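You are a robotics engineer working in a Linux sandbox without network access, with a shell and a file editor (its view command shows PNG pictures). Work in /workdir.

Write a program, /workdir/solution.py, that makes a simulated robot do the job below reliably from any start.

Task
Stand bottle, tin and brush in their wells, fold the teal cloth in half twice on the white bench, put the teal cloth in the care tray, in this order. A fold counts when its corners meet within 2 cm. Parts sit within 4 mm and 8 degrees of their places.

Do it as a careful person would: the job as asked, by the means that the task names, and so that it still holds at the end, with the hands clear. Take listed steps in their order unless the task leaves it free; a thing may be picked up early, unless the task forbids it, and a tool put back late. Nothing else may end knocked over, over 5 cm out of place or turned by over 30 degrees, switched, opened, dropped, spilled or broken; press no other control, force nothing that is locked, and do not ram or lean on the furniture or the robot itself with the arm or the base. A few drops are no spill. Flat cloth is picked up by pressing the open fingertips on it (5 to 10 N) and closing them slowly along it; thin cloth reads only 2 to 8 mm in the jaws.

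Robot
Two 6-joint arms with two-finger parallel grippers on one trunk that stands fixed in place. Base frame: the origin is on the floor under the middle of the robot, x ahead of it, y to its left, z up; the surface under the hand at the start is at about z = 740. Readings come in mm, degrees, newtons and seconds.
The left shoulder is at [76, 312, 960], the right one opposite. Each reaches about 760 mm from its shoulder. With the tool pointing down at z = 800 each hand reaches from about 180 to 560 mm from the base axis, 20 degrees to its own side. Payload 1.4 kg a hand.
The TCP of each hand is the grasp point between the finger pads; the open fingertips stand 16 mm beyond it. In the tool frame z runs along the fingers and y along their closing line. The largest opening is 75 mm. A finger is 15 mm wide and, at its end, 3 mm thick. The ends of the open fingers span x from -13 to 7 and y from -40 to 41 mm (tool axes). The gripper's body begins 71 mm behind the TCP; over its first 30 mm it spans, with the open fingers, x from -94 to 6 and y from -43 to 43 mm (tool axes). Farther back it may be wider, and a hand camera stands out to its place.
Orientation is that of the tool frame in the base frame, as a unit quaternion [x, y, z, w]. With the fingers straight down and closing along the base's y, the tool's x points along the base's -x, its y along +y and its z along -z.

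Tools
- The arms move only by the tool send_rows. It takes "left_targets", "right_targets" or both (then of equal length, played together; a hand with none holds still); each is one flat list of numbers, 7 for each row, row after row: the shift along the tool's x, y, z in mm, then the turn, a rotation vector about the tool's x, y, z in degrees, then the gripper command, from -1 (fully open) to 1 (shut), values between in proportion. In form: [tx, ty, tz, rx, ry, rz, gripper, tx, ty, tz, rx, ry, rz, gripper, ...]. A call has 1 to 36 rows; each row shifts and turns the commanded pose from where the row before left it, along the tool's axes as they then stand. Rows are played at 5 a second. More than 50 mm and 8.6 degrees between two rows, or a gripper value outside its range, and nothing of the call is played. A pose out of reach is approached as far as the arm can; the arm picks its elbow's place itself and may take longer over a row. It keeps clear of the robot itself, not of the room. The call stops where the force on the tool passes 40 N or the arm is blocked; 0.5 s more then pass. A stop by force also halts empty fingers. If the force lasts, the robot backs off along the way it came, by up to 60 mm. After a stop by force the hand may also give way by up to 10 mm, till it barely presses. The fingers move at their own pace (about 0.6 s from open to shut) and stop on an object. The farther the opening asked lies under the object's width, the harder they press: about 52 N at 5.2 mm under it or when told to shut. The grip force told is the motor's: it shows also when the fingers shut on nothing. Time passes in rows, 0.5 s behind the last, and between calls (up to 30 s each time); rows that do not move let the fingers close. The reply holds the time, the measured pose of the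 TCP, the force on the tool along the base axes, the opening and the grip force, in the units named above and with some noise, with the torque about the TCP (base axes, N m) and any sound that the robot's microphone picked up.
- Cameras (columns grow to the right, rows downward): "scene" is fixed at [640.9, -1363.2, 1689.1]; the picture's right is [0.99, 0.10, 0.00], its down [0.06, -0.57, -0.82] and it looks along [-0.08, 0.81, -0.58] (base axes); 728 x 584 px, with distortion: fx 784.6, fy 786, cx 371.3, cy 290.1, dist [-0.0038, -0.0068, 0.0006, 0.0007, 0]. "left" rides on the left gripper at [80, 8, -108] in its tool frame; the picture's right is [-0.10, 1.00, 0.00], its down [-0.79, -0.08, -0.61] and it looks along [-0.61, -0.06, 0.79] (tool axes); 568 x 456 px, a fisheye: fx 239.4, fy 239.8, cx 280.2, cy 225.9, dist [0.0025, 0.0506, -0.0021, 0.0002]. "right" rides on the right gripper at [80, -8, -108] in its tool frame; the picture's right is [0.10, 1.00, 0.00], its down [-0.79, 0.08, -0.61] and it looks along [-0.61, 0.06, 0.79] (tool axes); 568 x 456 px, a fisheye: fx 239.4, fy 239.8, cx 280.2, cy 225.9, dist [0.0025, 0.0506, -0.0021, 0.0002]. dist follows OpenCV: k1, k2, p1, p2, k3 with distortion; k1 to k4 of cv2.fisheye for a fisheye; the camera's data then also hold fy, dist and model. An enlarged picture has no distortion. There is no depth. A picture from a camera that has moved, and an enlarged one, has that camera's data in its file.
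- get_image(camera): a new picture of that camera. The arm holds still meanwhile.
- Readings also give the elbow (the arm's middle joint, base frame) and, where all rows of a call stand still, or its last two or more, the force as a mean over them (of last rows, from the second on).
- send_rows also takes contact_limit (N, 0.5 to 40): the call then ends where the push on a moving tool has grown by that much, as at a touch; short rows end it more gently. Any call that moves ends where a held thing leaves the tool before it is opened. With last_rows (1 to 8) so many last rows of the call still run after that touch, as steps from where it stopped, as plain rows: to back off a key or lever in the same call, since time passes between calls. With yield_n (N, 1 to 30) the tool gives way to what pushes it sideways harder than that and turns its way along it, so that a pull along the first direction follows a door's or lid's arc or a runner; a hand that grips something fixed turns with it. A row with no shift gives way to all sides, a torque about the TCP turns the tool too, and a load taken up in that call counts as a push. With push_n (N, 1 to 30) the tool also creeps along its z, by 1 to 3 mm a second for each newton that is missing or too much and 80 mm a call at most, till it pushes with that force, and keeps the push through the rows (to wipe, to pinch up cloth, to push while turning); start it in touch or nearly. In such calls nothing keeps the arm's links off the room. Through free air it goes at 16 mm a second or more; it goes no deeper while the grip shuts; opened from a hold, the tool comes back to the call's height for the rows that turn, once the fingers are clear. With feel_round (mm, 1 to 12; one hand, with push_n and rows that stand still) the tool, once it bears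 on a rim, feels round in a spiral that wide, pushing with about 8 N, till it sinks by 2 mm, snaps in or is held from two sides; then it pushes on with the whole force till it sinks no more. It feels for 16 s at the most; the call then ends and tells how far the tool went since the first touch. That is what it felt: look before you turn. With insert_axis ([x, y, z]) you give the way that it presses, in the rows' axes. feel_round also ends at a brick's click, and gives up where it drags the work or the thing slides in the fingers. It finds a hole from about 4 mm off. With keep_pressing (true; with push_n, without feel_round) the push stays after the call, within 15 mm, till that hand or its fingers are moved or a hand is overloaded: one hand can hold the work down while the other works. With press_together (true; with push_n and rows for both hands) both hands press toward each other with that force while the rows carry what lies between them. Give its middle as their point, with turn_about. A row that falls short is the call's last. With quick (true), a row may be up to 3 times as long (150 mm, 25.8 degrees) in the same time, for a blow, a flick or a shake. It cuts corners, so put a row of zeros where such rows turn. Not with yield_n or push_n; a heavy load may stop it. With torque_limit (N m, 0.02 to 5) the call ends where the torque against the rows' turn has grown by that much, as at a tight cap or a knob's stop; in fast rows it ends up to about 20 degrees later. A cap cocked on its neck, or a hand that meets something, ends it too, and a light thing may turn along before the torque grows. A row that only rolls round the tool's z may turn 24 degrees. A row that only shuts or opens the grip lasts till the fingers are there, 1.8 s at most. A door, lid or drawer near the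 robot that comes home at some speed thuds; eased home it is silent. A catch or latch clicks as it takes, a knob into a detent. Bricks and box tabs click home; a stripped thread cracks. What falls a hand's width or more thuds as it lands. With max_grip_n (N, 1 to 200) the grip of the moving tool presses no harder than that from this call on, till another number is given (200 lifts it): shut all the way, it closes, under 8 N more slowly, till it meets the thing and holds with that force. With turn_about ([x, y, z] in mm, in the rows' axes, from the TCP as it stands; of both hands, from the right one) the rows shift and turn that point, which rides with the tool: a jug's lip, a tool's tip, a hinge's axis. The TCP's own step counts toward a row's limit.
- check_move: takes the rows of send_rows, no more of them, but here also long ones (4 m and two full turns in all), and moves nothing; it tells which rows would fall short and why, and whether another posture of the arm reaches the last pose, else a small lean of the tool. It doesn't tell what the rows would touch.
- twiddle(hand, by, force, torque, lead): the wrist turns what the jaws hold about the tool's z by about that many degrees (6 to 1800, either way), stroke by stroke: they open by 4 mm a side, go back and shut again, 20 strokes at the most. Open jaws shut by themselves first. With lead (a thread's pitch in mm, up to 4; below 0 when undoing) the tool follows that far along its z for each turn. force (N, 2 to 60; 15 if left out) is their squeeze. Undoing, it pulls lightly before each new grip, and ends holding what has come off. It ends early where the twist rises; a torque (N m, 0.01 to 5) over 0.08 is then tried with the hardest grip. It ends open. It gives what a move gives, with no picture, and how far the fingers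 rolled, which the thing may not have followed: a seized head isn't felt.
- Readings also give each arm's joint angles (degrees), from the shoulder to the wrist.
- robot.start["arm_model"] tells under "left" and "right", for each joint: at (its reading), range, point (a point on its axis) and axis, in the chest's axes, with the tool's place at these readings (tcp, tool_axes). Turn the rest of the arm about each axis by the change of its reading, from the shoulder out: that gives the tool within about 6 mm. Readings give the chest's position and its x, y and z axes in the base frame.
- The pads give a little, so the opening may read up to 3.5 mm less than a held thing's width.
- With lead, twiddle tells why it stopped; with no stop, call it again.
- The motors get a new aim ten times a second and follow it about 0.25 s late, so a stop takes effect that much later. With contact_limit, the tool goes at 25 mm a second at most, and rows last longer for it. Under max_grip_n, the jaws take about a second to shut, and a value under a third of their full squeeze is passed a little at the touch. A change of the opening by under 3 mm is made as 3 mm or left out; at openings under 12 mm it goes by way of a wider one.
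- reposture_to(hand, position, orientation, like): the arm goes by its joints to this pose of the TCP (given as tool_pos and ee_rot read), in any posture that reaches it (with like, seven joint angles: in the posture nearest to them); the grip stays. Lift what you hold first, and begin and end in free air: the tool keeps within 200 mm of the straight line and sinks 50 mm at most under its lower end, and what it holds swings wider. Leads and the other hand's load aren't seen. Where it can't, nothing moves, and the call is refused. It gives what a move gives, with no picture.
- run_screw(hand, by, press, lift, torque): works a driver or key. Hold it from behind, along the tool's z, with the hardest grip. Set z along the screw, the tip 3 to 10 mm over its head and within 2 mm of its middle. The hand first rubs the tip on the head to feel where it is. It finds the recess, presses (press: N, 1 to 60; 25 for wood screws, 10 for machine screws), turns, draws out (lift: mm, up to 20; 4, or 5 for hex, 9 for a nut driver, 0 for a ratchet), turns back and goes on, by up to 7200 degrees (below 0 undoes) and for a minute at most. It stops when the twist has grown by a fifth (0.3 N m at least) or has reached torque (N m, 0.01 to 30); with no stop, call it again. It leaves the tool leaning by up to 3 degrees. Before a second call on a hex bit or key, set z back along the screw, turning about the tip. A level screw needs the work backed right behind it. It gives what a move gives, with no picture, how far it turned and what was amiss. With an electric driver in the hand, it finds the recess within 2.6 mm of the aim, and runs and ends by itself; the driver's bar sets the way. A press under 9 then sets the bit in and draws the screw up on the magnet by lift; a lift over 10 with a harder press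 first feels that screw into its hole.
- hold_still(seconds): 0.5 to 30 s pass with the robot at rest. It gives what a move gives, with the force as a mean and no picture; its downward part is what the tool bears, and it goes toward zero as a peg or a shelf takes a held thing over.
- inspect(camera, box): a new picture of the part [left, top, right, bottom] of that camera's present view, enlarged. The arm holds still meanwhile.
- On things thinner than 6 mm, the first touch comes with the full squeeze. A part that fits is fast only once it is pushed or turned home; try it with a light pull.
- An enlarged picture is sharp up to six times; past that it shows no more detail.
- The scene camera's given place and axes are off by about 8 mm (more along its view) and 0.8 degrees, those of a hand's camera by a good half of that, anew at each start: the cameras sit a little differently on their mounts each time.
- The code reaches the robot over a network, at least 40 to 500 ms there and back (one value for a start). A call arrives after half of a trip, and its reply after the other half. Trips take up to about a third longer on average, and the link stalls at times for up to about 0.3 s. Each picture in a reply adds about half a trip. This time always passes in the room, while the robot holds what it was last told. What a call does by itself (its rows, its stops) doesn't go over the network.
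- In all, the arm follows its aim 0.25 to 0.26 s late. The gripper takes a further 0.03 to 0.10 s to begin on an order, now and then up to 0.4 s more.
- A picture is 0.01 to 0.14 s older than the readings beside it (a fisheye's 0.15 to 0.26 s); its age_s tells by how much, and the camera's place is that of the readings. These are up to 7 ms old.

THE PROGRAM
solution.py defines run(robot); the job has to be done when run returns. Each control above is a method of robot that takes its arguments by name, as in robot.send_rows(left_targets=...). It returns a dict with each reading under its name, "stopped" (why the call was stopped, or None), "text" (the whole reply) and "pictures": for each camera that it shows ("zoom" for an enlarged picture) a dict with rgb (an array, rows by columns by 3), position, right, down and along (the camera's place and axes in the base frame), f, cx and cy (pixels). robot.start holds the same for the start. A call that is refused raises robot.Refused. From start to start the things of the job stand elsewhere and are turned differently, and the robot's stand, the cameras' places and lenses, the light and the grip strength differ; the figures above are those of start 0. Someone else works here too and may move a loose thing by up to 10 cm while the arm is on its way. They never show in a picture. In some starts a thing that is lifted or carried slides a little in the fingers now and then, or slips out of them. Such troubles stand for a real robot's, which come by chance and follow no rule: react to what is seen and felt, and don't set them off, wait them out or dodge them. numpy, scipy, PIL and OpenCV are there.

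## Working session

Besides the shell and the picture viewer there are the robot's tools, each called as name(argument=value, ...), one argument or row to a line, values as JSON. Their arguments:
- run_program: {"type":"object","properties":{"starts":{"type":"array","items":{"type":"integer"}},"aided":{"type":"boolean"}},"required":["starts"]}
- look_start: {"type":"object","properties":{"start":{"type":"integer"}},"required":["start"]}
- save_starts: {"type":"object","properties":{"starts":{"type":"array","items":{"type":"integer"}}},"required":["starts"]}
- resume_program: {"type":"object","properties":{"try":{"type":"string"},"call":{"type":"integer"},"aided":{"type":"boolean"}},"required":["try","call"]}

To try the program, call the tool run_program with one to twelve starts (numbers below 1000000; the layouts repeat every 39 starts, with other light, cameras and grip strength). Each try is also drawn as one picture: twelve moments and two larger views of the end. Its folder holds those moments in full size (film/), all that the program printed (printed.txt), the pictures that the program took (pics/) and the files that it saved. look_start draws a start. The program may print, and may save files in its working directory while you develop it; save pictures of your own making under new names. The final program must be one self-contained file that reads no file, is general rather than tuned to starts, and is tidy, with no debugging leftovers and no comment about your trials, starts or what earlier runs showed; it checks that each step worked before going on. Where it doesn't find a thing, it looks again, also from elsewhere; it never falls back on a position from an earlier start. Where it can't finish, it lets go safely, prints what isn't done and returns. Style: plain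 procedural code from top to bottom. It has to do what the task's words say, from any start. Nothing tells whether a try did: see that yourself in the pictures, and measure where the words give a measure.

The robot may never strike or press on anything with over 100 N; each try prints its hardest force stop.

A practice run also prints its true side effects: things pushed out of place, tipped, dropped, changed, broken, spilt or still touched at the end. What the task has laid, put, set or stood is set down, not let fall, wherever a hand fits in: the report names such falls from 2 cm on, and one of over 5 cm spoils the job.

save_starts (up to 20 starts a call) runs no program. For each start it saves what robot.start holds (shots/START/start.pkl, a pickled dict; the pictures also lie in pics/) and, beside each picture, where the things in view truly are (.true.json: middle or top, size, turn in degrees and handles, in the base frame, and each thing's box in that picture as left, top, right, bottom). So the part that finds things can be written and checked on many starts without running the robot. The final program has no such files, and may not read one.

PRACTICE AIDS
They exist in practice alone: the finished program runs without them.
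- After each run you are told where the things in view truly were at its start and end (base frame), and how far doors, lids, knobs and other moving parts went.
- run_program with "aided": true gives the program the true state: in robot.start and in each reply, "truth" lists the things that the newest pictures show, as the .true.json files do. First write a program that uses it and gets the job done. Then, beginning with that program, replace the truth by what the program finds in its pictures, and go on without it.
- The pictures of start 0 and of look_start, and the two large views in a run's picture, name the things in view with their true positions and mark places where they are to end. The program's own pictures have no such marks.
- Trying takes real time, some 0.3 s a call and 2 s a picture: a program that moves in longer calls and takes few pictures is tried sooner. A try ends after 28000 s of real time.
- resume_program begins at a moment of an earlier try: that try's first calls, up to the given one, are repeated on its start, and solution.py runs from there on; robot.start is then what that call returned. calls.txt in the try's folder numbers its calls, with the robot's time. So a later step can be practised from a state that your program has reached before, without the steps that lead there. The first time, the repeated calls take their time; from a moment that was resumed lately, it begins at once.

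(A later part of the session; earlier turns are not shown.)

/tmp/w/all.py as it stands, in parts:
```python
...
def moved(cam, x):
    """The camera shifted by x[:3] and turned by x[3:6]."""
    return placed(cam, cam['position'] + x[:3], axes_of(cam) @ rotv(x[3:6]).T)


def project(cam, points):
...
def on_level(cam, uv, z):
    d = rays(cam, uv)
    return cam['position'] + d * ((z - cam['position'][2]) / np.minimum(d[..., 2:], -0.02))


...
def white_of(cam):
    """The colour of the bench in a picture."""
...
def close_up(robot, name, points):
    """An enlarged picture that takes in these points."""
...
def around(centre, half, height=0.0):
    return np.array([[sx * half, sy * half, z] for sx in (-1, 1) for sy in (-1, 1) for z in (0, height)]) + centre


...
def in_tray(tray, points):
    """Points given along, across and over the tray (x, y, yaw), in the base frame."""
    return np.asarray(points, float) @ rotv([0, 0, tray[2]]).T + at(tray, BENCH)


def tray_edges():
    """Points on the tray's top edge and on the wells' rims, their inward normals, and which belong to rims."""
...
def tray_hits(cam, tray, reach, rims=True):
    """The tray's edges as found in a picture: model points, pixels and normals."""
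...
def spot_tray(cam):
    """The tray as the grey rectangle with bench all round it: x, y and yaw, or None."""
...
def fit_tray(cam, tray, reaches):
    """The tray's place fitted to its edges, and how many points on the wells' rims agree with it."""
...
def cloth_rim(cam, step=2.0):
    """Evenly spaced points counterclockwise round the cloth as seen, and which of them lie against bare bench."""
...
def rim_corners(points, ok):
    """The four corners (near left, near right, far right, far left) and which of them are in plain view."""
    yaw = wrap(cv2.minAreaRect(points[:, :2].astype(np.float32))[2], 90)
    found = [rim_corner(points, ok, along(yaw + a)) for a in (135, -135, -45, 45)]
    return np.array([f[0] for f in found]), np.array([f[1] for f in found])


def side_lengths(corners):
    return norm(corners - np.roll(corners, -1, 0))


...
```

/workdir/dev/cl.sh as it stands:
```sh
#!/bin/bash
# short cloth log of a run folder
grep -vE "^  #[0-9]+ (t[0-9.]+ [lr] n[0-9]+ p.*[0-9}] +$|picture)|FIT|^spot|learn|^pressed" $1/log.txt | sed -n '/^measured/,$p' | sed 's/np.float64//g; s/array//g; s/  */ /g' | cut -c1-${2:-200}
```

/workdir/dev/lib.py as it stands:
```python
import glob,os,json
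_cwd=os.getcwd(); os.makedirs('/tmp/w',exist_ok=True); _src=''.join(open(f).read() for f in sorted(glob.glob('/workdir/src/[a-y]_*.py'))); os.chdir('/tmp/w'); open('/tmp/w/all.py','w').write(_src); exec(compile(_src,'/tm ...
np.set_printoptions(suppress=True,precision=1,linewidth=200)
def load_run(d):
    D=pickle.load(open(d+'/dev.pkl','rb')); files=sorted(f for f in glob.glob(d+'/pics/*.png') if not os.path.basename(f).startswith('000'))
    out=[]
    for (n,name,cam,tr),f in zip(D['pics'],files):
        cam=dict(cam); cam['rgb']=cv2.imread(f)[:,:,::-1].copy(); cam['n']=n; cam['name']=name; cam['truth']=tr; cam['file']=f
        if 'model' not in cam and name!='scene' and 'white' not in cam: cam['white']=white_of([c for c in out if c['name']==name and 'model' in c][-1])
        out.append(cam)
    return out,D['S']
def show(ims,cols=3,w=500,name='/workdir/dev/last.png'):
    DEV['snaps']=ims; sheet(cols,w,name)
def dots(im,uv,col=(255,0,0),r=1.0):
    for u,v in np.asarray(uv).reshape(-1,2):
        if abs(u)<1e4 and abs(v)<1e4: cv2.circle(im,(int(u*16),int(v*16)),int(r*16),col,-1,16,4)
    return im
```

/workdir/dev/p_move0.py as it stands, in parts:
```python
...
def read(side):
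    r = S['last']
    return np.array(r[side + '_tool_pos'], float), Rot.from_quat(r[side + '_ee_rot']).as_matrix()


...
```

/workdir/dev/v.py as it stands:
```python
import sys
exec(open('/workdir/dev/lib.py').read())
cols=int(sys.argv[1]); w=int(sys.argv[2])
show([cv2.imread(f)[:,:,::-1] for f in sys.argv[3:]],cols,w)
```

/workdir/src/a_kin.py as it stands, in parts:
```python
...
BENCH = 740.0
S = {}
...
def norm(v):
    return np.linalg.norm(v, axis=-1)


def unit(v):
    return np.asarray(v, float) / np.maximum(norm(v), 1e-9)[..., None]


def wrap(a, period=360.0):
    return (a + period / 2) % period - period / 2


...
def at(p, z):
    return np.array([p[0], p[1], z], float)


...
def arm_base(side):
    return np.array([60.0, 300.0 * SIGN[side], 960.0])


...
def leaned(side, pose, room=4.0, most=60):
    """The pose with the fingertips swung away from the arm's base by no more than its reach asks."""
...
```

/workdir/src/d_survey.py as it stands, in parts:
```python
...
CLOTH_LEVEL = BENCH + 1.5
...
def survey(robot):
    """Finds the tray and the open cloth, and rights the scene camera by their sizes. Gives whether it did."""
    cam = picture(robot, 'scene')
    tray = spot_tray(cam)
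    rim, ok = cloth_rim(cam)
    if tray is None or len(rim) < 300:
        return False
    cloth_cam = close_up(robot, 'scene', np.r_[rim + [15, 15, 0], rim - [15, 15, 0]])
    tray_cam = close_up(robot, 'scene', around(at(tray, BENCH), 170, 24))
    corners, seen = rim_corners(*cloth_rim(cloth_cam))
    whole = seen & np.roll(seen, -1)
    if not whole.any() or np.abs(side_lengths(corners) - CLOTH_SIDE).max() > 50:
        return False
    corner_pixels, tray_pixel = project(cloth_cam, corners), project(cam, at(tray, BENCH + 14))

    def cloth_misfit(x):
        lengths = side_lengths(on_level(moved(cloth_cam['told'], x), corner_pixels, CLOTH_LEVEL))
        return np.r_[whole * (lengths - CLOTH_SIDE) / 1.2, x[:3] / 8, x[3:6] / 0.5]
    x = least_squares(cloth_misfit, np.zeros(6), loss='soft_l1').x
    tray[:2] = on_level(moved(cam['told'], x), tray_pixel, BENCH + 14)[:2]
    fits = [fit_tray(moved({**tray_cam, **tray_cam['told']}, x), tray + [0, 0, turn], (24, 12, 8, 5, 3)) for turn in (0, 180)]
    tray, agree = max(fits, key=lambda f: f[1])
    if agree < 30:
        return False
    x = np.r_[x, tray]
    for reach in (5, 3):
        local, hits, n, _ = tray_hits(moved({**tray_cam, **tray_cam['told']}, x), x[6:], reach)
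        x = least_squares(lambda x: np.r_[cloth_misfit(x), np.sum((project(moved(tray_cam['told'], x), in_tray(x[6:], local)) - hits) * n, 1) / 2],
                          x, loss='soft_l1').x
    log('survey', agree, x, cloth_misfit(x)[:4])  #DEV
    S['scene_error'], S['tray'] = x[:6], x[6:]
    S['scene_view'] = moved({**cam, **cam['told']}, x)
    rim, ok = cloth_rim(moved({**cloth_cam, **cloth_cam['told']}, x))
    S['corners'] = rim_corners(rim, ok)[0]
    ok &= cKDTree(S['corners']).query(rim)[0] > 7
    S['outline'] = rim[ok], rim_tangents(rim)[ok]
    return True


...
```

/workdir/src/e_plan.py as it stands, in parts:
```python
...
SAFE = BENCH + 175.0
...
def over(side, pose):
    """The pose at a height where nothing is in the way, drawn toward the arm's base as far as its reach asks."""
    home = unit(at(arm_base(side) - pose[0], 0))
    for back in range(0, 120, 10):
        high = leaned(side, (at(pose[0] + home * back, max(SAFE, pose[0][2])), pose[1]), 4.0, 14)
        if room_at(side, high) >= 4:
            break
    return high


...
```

```bash
cd /workdir && python3 dev/v.py 4 420 runs/024_start113/pics/*_scene.png runs/024_start113/pics/00[45]_zoom.png $(ls runs/024_start22/pics/*_right.png | tail -1) 2>&1 | tail -1; ls runs/024_start113/pics | grep png | tr '\n' ' '; dev/cl.sh runs/024_start35 170 | head -30; grep -E "^  #(5[0-9]) " runs/024_start22/log.txt | cut -c1-130
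```

```text
000_left.png 000_right.png 000_scene.png 001_scene.png 003_scene.png 004_zoom.png 005_zoom.png 007_scene.png 008_zoom.png 009_zoom.png 011_scene.png 012_zoom.png 013_zoom.png 015_scene.png 016_zoom.png 017_zoom.png measured 0 [[201, 276], [199, -66], [542, -75], [544, 266]] [343.5 343.7 342.6 343.1]
 TRUE [[202, 276, 741], [200, -67, 741], [541, -76, 741], [544, 268, 741]] top 742.0 open 1.0 d03 342 d12 341 d01 343 d23 344 d02 489 d13 479
work 118.66902665406172 [470. 130. 740.] shift [55.9 29.8 0. ]
measured 0 [[264, 304], [256, -34], [598, -52], [607, 290]] [339.3 342.6 343. 343. ]
 TRUE [[265, 305, 741], [256, -35, 741], [596, -53, 741], [607, 291, 741]] top 743.0 open 1.0 d03 342 d12 340 d01 340 d23 344 d02 487 d13 479
work 118.66902665406172 [470. 130. 740.] shift [0. 2.7 0. ]
corner left [1.2 0.2 0. ]
corner right [-0.9 -0.1 0. ]
PINCH [(3.3, 6.8, 2.3), (3.0, 6.1, 2.1)] [(34.8), (34.0)]
dragged {'left': ([474.3, 298.4, 741.5]), 'right': ([479.7, -44.6, 741.5])}
 TRUE [[225, 299, 862], [222, -36, 860], [478, -45, 741], [474, 299, 741]] top 877.0 open 0.83 d03 277 d12 282 d01 335 d23 344 d02 444 d13 435
far corner left [-2.5 1.9 0. ]
far corner right [-0.1 -2.6 0. ]
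near the end {'left': ([471.9, 300.3, 741.5]), 'right': ([479.6, -47.2, 741.5])}
 TRUE [[407, 290, 791], [415, -36, 798], [480, -45, 741], [469, 299, 741]] top 814.0 open 0.54 d03 80 d12 87 d01 326 d23 344 d02 347 d13 344
release [([437.8, 287.2, 746.6]), ([441.6, -35. , 744.6])] [2.1, 2.7]
measured 0 [[339, 316], [306, -37], [477, -45], [501, 299]] [356. 170.6 346.2 162.8]
 TRUE [[502, 290, 754], [473, -40, 753], [475, -46, 741], [495, 293, 741]] top 760.0 open 0.52 d03 15 d12 14 d01 331 d23 339 d02 337 d13 334
PAR 86
edge [-0.4 -4.5 0. ]
PINCH [(4.5, 53.1, 4.4)] [(29.9)]
dragged2 [518.7 237.6 741.5] (([409.4, 232.8, 741.5]), ([-0.1, -1. , -0. ])) [493.6 206. 740. ]
 TRUE [[505, 227, 749], [454, -19, 818], [450, -18, 797], [495, 229, 741]] top 846.0 open 0.36 d03 13 d12 21 d01 260 d23 257 d02 255 d13 263
release [430.3 208.8 752. ] 4.5
measured 2 [[364, 293], [323, 101], [495, 71], [523, 246]] [196. 174.4 177.4 166. ]
 TRUE [[510, 234, 742], [523, 246, 741], [524, 237, 746], [497, 236, 741]] top 763.0 open 0.29 d03 13 d12 10 d01 18 d23 27 d02 15 d13 28
measured 2 [[364, 293], [323, 101], [495, 71], [523, 246]] [195.9 174.3 177.4 166. ]
 TRUE [[510, 234, 742], [523, 246, 741], [524, 237, 746], [497, 236, 741]] top 763.0 open 0.29 d03 13 d12 10 d01 18 d23 27 d02 15 d13 28
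measured 2 [[364, 293], [323, 101], [495, 71], [523, 246]] [196. 174.4 177.3 166. ]
 TRUE [[510, 234, 742], [523, 246, 741], [524, 237, 746], [497, 236, 741]] top 763.0 open 0.29 d03 13 d12 10 d01 18 d23 27 d02 15 d13 28
  #50 t89.0 l n3 p[485.3 260.6 760.6] d[ -4.1   6.3 -21.4] dR[0.1 0.7 0.3] F[ 2.6 -1.4 -2.6] w50.0 g0.1  
  #51 t90.3 l n2 p[482.8 260.1 770.1] d[ -6.6   5.9 -23.9] dR[0.1 1.3 0.2] F[-0.1 -1.  -1.3] w50.0 g0.2  
  #52 t91.8 l n3 p[483.4 262.3 817.9] d[2.  2.3 2. ] dR[ 0.4 -0.4 -0. ] F[-0.4 -0.3 -2. ] w50.0 g0.1  
  #53 t94.5 l n9 p[ 321.2  300.9 1005.1] d[1.3 0.9 5.2] dR[ 0.8 -0.7 -0.2] F[3.5 0.2 0.4] w50.0 g0.1  
  #54 picture scene 
  #55 picture scene zoom
  #56 t97.2 l n1 p[ 321.2  301.4 1004.8] d[0.9 1.1 3.3] dR[ 0.5 -0.5  0.1] F[ 1.3  0.3 -0.1] w75.1 g0.1  
  #56 t97.2 r n1 p[ 109.1 -487.3  999.4] d[-0.3 -2.4 -0.5] dR[-0.1  0.   0. ] F[ 0.  -0.7  1.4] w75.1 g0.0  
  #57 t98.8 l n34 p[322.8 307.7 990.8] d[-32.   -1.4 187.5] dR[-0.2 -2.5 82.2] F[-1.9  0.1 -0.5] w75.1 g0.0  
  #57 t98.8 r n34 p[  94.9 -417.3 1010.2] d[-220.6 -386.6  203. ] dR[  -1.9  -12.1 -158.4] F[ 1.9 -0.5  1.6] w75.1 g0.1  
  #58 t99.9 l n1 p[322.8 307.7 990.8] d[0. 0. 0.] dR[ 0. -0. -0.] F[ 0.4 -0.5 -0.8] w75.1 g0.0  
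  #58 t99.9 r n1 p[  95.1 -417.4 1010.2] d[ 0.2 -0.1  0. ] dR[-0.   0.   0.1] F[ 0.9 -0.7  1.7] w75.1 g0.0  
  #59 picture left 
```

View /workdir/dev/last.png

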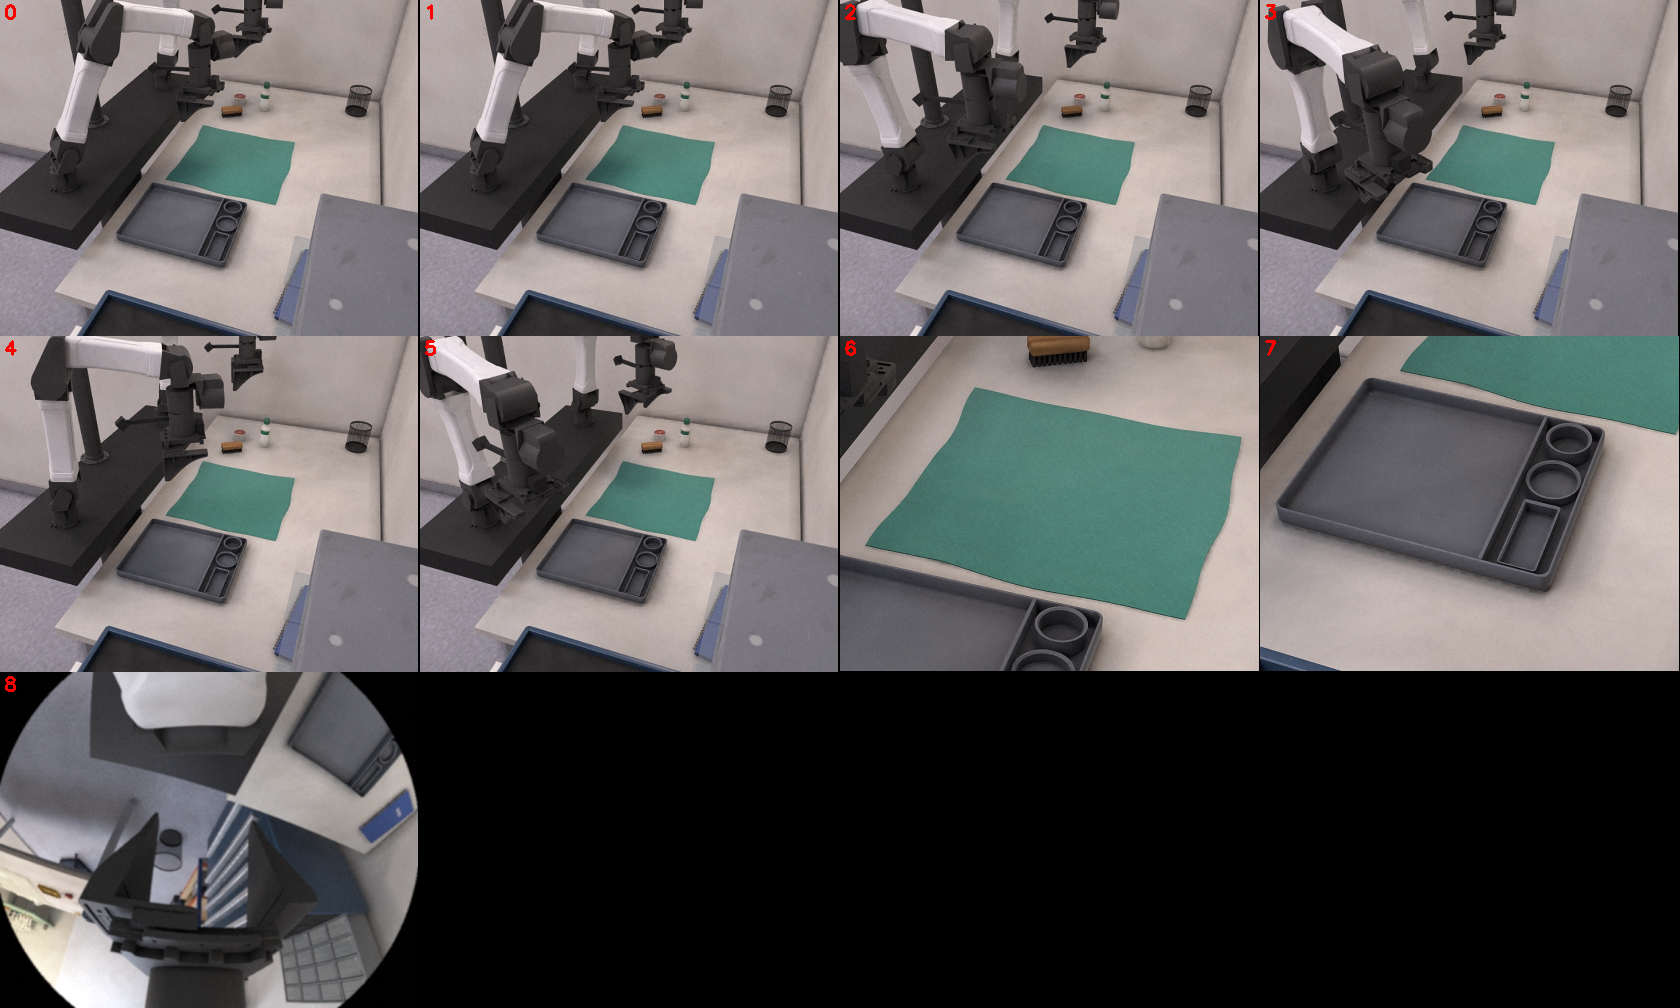

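View /workdir/runs/024_start35/sheet.png

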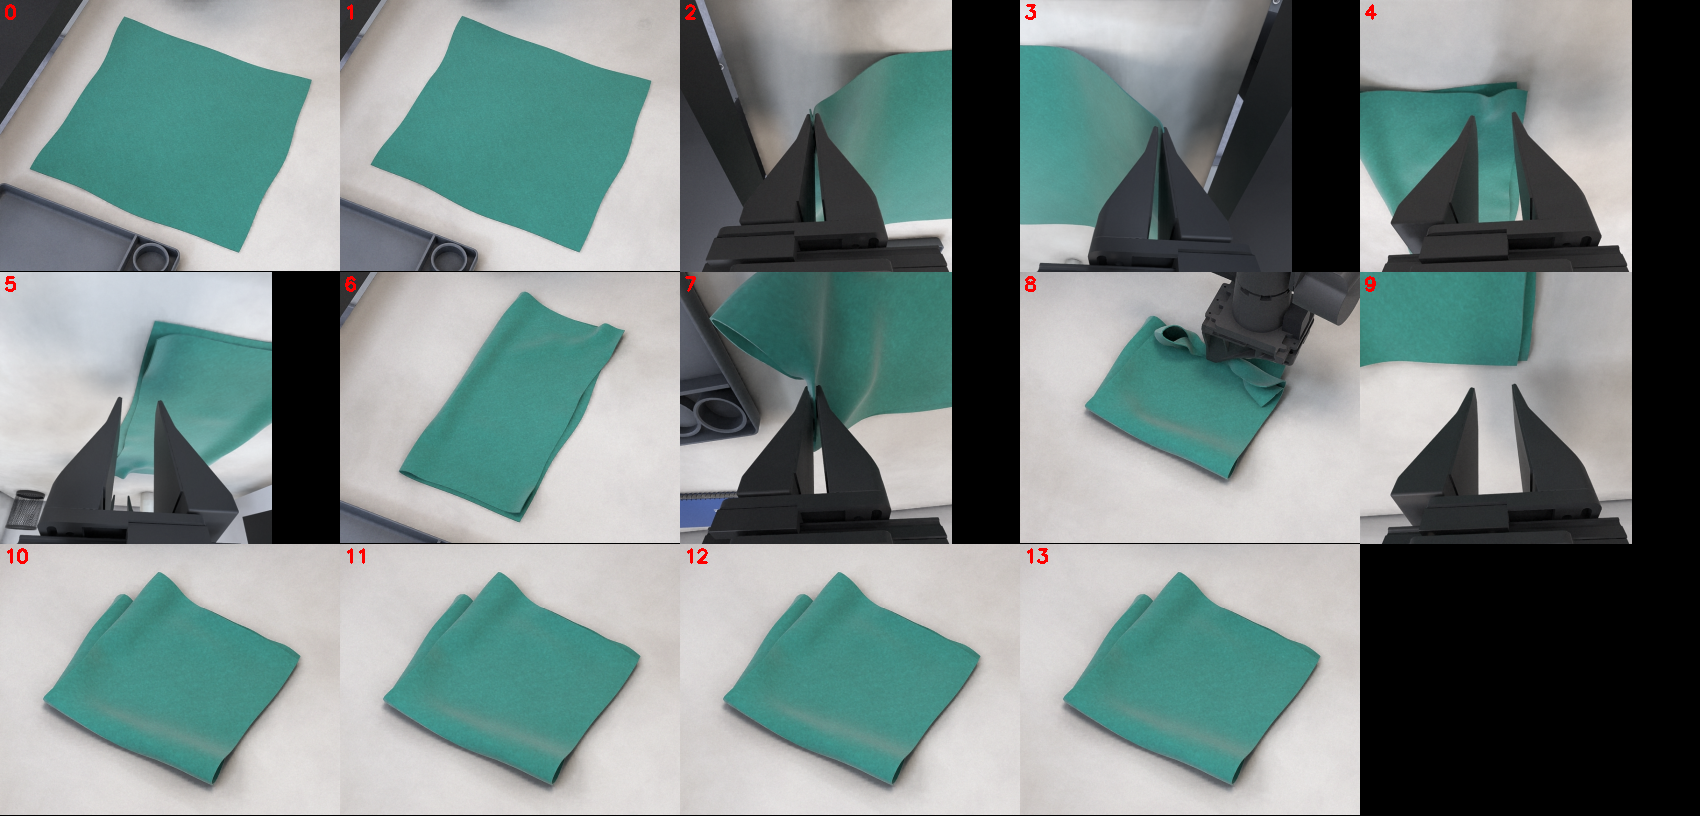

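```bash
cd /workdir && cat > dev/a24.py <<'E'
exec(open('/workdir/dev/lib.py').read())
P,S0=load_run('runs/024_start113')
S.update(S0)
cam,cc,tc=P[1],P[2],P[3]
for c in (cam,cc,tc): c.pop('colours',None); c.pop('white',None)
tray=spot_tray(cam); print(tray)
corners,seen=rim_corners(*cloth_rim(cc)); print(corners,seen,side_lengths(corners), white_of(cc), white_of(tc))
rim,ok=cloth_rim(cc); print(ok.mean())
for turn in (0,180): print(fit_tray(tc,tray+[0,0,turn],(24,12,8,5,3)))
print(tc['truth']['care tray']['centre'])
im=tc['rgb'].copy(); t=fit_tray(tc,tray,(24,12,8,5,3))[0]; l,h,n,r=tray_hits(tc,t,3); dots(im,h); dots(im,project(tc,in_tray(t,tray_edges()[0])),(255,255,0),.7)
show([im],1,800)
E
python3 dev/a24.py
```

```text
[ 384. -192.  -85.]
[[206.9 336.7 741.5]
 [207.6 -27.9 741.5]
 [562.2 -40.5 741.5]
 [563.6 322.5 741.5]] [ True  True  True  True] [364.6 354.9 363.  357. ] [208. 193. 186.] [197. 184. 180.]
1.0
(array([ 384., -192.,  -85.]), 0)
(array([ 384., -192.,   95.]), 0)
[345.0, -225.0, 752.0]
```

```bash
cd /workdir && python3 - <<'E'
def edit(path,pairs):
    s=open(path).read()
    for a,b in pairs:
        assert a in s, a
        s=s.replace(a,b,1)
    open(path,'w').write(s)
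open('dev/ed.py','w').write('''def edit(path,pairs):
    s=open(path).read()
    for a,b in pairs:
        assert a in s, a
        s=s.replace(a,b,1)
    open(path,'w').write(s)
''')
edit('src/d_survey.py',[('''    tray = spot_tray(cam)
    rim, ok = cloth_rim(cam)
    if tray is None or len(rim) < 300:
        return False
''','''    rim, ok = cloth_rim(cam)
    if len(rim) < 300:
        return False
'''),('''    tray_cam = close_up(robot, 'scene', around(at(tray, BENCH), 170, 24))
    corners, seen''','''    corners, seen'''),
("    corner_pixels, tray_pixel = project(cloth_cam, corners), project(cam, at(tray, BENCH + 14))\n","    corner_pixels = project(cloth_cam, corners)\n"),
('''    tray[:2] = on_level(moved(cam['told'], x), tray_pixel, BENCH + 14)[:2]
    fits = [fit_tray(moved({**tray_cam, **tray_cam['told']}, x), tray + [0, 0, turn], (24, 12, 8, 5, 3)) for turn in (0, 180)]
''','''    S['scene_view'] = moved({**cam, **cam['told']}, x)
    tray = spot_tray(S['scene_view'])
    if tray is None:
        return False
    tray_cam = close_up(robot, 'scene', around(at(tray, BENCH), 180, 24))
    fits = [fit_tray(moved({**tray_cam, **tray_cam['told']}, x), tray + [0, 0, turn], (40, 24, 12, 8, 5, 3)) for turn in (0, 90, 180, -90)]
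'''),("    S['scene_error'], S['tray'] = x[:6], x[6:]\n","    S['scene_error'], S['tray'] = x[:6], np.array([*x[6:8], wrap(x[8])])\n")])
edit('src/e_plan.py',[('''    home = unit(at(arm_base(side) - pose[0], 0))
    for back in range(0, 120, 10):
        high = leaned(side, (at(pose[0] + home * back, max(SAFE, pose[0][2])), pose[1]), 4.0, 14)
''','''    if pose[0][2] >= SAFE:
        return pose
    home = unit(at(arm_base(side) - pose[0], 0)) * np.sign(norm((arm_base(side) - pose[0])[:2]) - 330)
    for back in range(0, 120, 10):
        high = leaned(side, (at(pose[0] + home * back, SAFE), pose[1]), 4.0, 14)
''')])
E
cat > dev/a25.py <<'E'
exec(open('/workdir/dev/lib.py').read())
import sys
# survey's first part on saved starts and on the failed one
def trial(cam,cc,tc,true):
    corners,seen=rim_corners(*cloth_rim(cc)); whole=seen&np.roll(seen,-1); px=project(cc,corners)
    x=least_squares(lambda x: np.r_[whole*(side_lengths(on_level(moved(cc['told'],x),px,CLOTH_LEVEL))-343)/1.2,x[:3]/8,x[3:6]/.5],np.zeros(6),loss='soft_l1').x
    t=spot_tray(moved({**cam,**cam['told']},x))
    fits=[fit_tray(moved({**tc,**tc['told']},x),t+[0,0,turn],(40,24,12,8,5,3)) for turn in (0,90,180,-90)]
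    print(t,[f[1] for f in fits],max(fits,key=lambda f:f[1])[0],true)
for d in sorted(glob.glob('runs/024_*')+glob.glob('runs/020_*')):
    P,S0=load_run(d); S.update(S0)
    k=[i for i,c in enumerate(P) if 'zoom' in c['file']][0]
    for c in P[k-1:k+2]: c.pop('colours',None); c.pop('white',None)
    print(d[5:],end=' '); trial(P[k-1],P[k],P[k+1],'')
E
python3 dev/a25.py; for n in 9 48 61 31 109; do dev/cl.sh runs/024_start$n 150 | grep -A1 -E "^near the end|^release|^dragged2" | grep -v "^--" | head -9 | cut -c1-130; echo; done
```

```text
020_start1 [ 348. -328.    0.] [200, 18, 5, 21] [ 346.1 -325.9   -0.3] 
020_start2 [ 436. -288.    0.] [200, 10, 24, 13] [ 434.3 -287.5    0.6] 
020_start20 [ 504. -264.    0.] [200, 0, 14, 0] [ 503.6 -263.7   -0.2] 
020_start28 [ 472. -372.    0.] [182, 22, 0, 38] [ 470.1 -374.    -0.4] 
020_start36 [ 484. -384.    0.] [200, 11, 20, 13] [ 483.3 -381.8   -0.6] 
020_start4 [ 392. -220.    0.] [200, 27, 10, 15] [ 392.4 -220.6   -0.2] 
020_start5 [ 496. -392.    0.] [200, 0, 8, 0] [ 495.7 -391.8    0.4] 
020_start7 [ 484. -276.    0.] [200, 32, 19, 14] [ 486.7 -278.    -0.1] 
024_start100 [ 396. -228.    0.] [200, 9, 6, 20] [ 394.8 -224.4   -0.7] 
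024_start109 [ 388. -188.    0.] [200, 4, 9, 18] [ 385.4 -186.7    0.4] 
024_start113 [ 356. -228.    0.] [200, 34, 4, 27] [ 351.6 -227.1   -0.4] 
024_start22 [ 384. -248.    0.] [200, 0, 6, 0] [ 386.7 -247.     0. ] 
024_start31 [ 404. -192.    0.] [200, 28, 24, 20] [ 401.2 -188.4   -0.3] 
024_start35 [ 340. -224.    0.] [200, 9, 24, 12] [ 330.7 -223.3   -0.1] 
024_start48 [ 428. -180.    0.] [200, 0, 22, 0] [ 428.5 -177.3    0.7] 
024_start61 [ 380. -220.    0.] [200, 7, 6, 19] [ 380.9 -217.3   -0.2] 
024_start70 [ 396. -176.    0.] [200, 9, 5, 32] [ 394.8 -174.6   -0.7] 
024_start74 [ 336. -224.    0.] [198, 33, 9, 8] [ 335.3 -222.2   -0.3] 
024_start87 [ 448. -180.    0.] [200, 7, 5, 29] [ 446.8 -178.2   -0.2] 
024_start9 [ 452. -176.    0.] [199, 29, 4, 8] [ 453.  -177.    -0.2] 
near the end {'left': ([467.1, 317.4, 741.5]), 'right': ([474. , -28. , 741.5])}
 TRUE [[406, 314, 793], [404, -22, 796], [475, -27, 741], [467, 316, 741]] top 812.0 open 0.53 d03 80 d12 90 d01 336 d23 343 d02 3
release [([429.8, 306.9, 746.1]), ([436.1, -19.4, 745.6])] [2.2, 2.7]
measured 0 [[297, 319], [305, -33], [475, -27], [465, 322]] [353. 170.1 349.9 167.2]
dragged2 [491.7 211.1 741.5] (([382.4, 199.3, 741.5]), ([ 0., -1., -0.])) [468.8 185. 740. ]
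 TRUE [[481, 202, 750], [454, -36, 825], [447, -37, 796], [477, 205, 741]] top 841.0 open 0.37 d03 10 d12 30 d01 251 d23 250 d02 2
release [405.7 172.2 751. ] 4.4
measured 1 [[314, 221], [315, 52], [490, 48], [492, 222]] [169.3 174.2 173.1 177.8]

near the end {'left': ([464.5, 306.8, 741.5]), 'right': ([473.1, -38.5, 741.5])}
 TRUE [[404, 302, 794], [403, -33, 795], [474, -38, 741], [462, 306, 741]] top 809.0 open 0.53 d03 79 d12 89 d01 335 d23 344 d02 3
release [([426.8, 295.8, 745.7]), ([435. , -29.6, 743.8])] [2.7, 2.7]
measured 0 [[300, 307], [299, -42], [468, -37], [465, 305]] [350.5 169.2 343.1 165. ]
dragged2 [491.5 214.1 741.5] (([388. , 205.5, 741.5]), ([ 0., -1., -0.])) [466.1 185. 740. ]
 TRUE [[481, 206, 750], [433, -2, 846], [452, -27, 806], [474, 211, 741]] top 846.0 open 0.37 d03 12 d12 51 d01 234 d23 248 d02 24
release [412.1 177.8 751.5] 4.3
measured 1 [[336, 254], [310, 60], [480, 49], [494, 221]] [195.9 170.4 172.9 161.9]

near the end {'left': ([464.9, 298.5, 741.5]), 'right': ([474.5, -47.1, 741.5])}
 TRUE [[403, 294, 796], [403, -41, 795], [475, -46, 741], [464, 297, 741]] top 811.0 open 0.52 d03 82 d12 90 d01 335 d23 343 d02 3
release [([428.5, 288.1, 744.4]), ([437.6, -37.3, 747.3])] [2.1, 2.1]
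measured 0 [[298, 301], [305, -52], [475, -45], [463, 300]] [353.8 170.5 346.4 165.2]
dragged2 [484.3 246.2 741.5] (([387.1, 236. , 741.5]), ([ 0.1, -1. , -0. ])) [465.6 217.2 740. ]
 TRUE [[474, 237, 750], [443, 20, 841], [445, 6, 801], [467, 240, 741]] top 843.0 open 0.37 d03 12 d12 42 d01 238 d23 243 d02 239 
release [406.8 207.4 751.5] 4.5
measured 1 [[309, 282], [304, 83], [479, 82], [475, 256]] [199.2 175.3 173.7 168.2]

near the end {'left': ([468.2, 303.2, 741.5]), 'right': ([476.4, -41.7, 741.5])}
 TRUE [[404, 299, 792], [408, -35, 796], [476, -41, 741], [467, 303, 741]] top 812.0 open 0.54 d03 81 d12 88 d01 334 d23 344 d02 3
release [([432.2, 291.1, 746.4]), ([438.3, -31.7, 743.7])] [2.9, 2.9]
measured 0 [[315, 310], [298, -39], [466, -42], [484, 298]] [349.9 168.7 341.7 169.1]
dragged2 [503. 215.1 741.5] (([393.6, 205.8, 741.5]), ([ 0., -1., -0.])) [478.7 185.1 740. ]
 TRUE [[486, 204, 753], [445, -41, 807], [437, -29, 782], [474, 209, 741]] top 845.0 open 0.36 d03 18 d12 29 d01 254 d23 244 d02 2
release [416.3 178. 751.4] 6.5
measured 1 [[349, 256], [310, 72], [480, 43], [509, 216]] [188.7 173.2 175.7 164.8]

near the end {'left': ([463.4, 301.6, 741.5]), 'right': ([474.1, -43.9, 741.5])}
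 TRUE [[403, 299, 795], [399, -39, 795], [474, -42, 741], [462, 302, 741]] top 811.0 open 0.52 d03 80 d12 93 d01 338 d23 344 d02 3
release [([427.5, 288. , 748. ]), ([438.5, -32.4, 746. ])] [2.9, 2.6]
measured 0 [[308, 309], [304, -47], [474, -43], [472, 294]] [357.5 170. 337.6 165.2]
dragged2 [489.4 273.1 741.5] (([402.3, 262.1, 741.5]), ([ 0., -1., -0.])) [472.1 246.7 740. ]
 TRUE [[478, 264, 750], [452, 43, 843], [448, 31, 805], [468, 267, 741]] top 843.0 open 0.37 d03 14 d12 40 d01 240 d23 245 d02 241
release [419.6 236.6 750.9] 4.6
measured 1 [[323, 312], [306, 116], [477, 106], [488, 280]] [196.8 172. 174.1 168.3]
```

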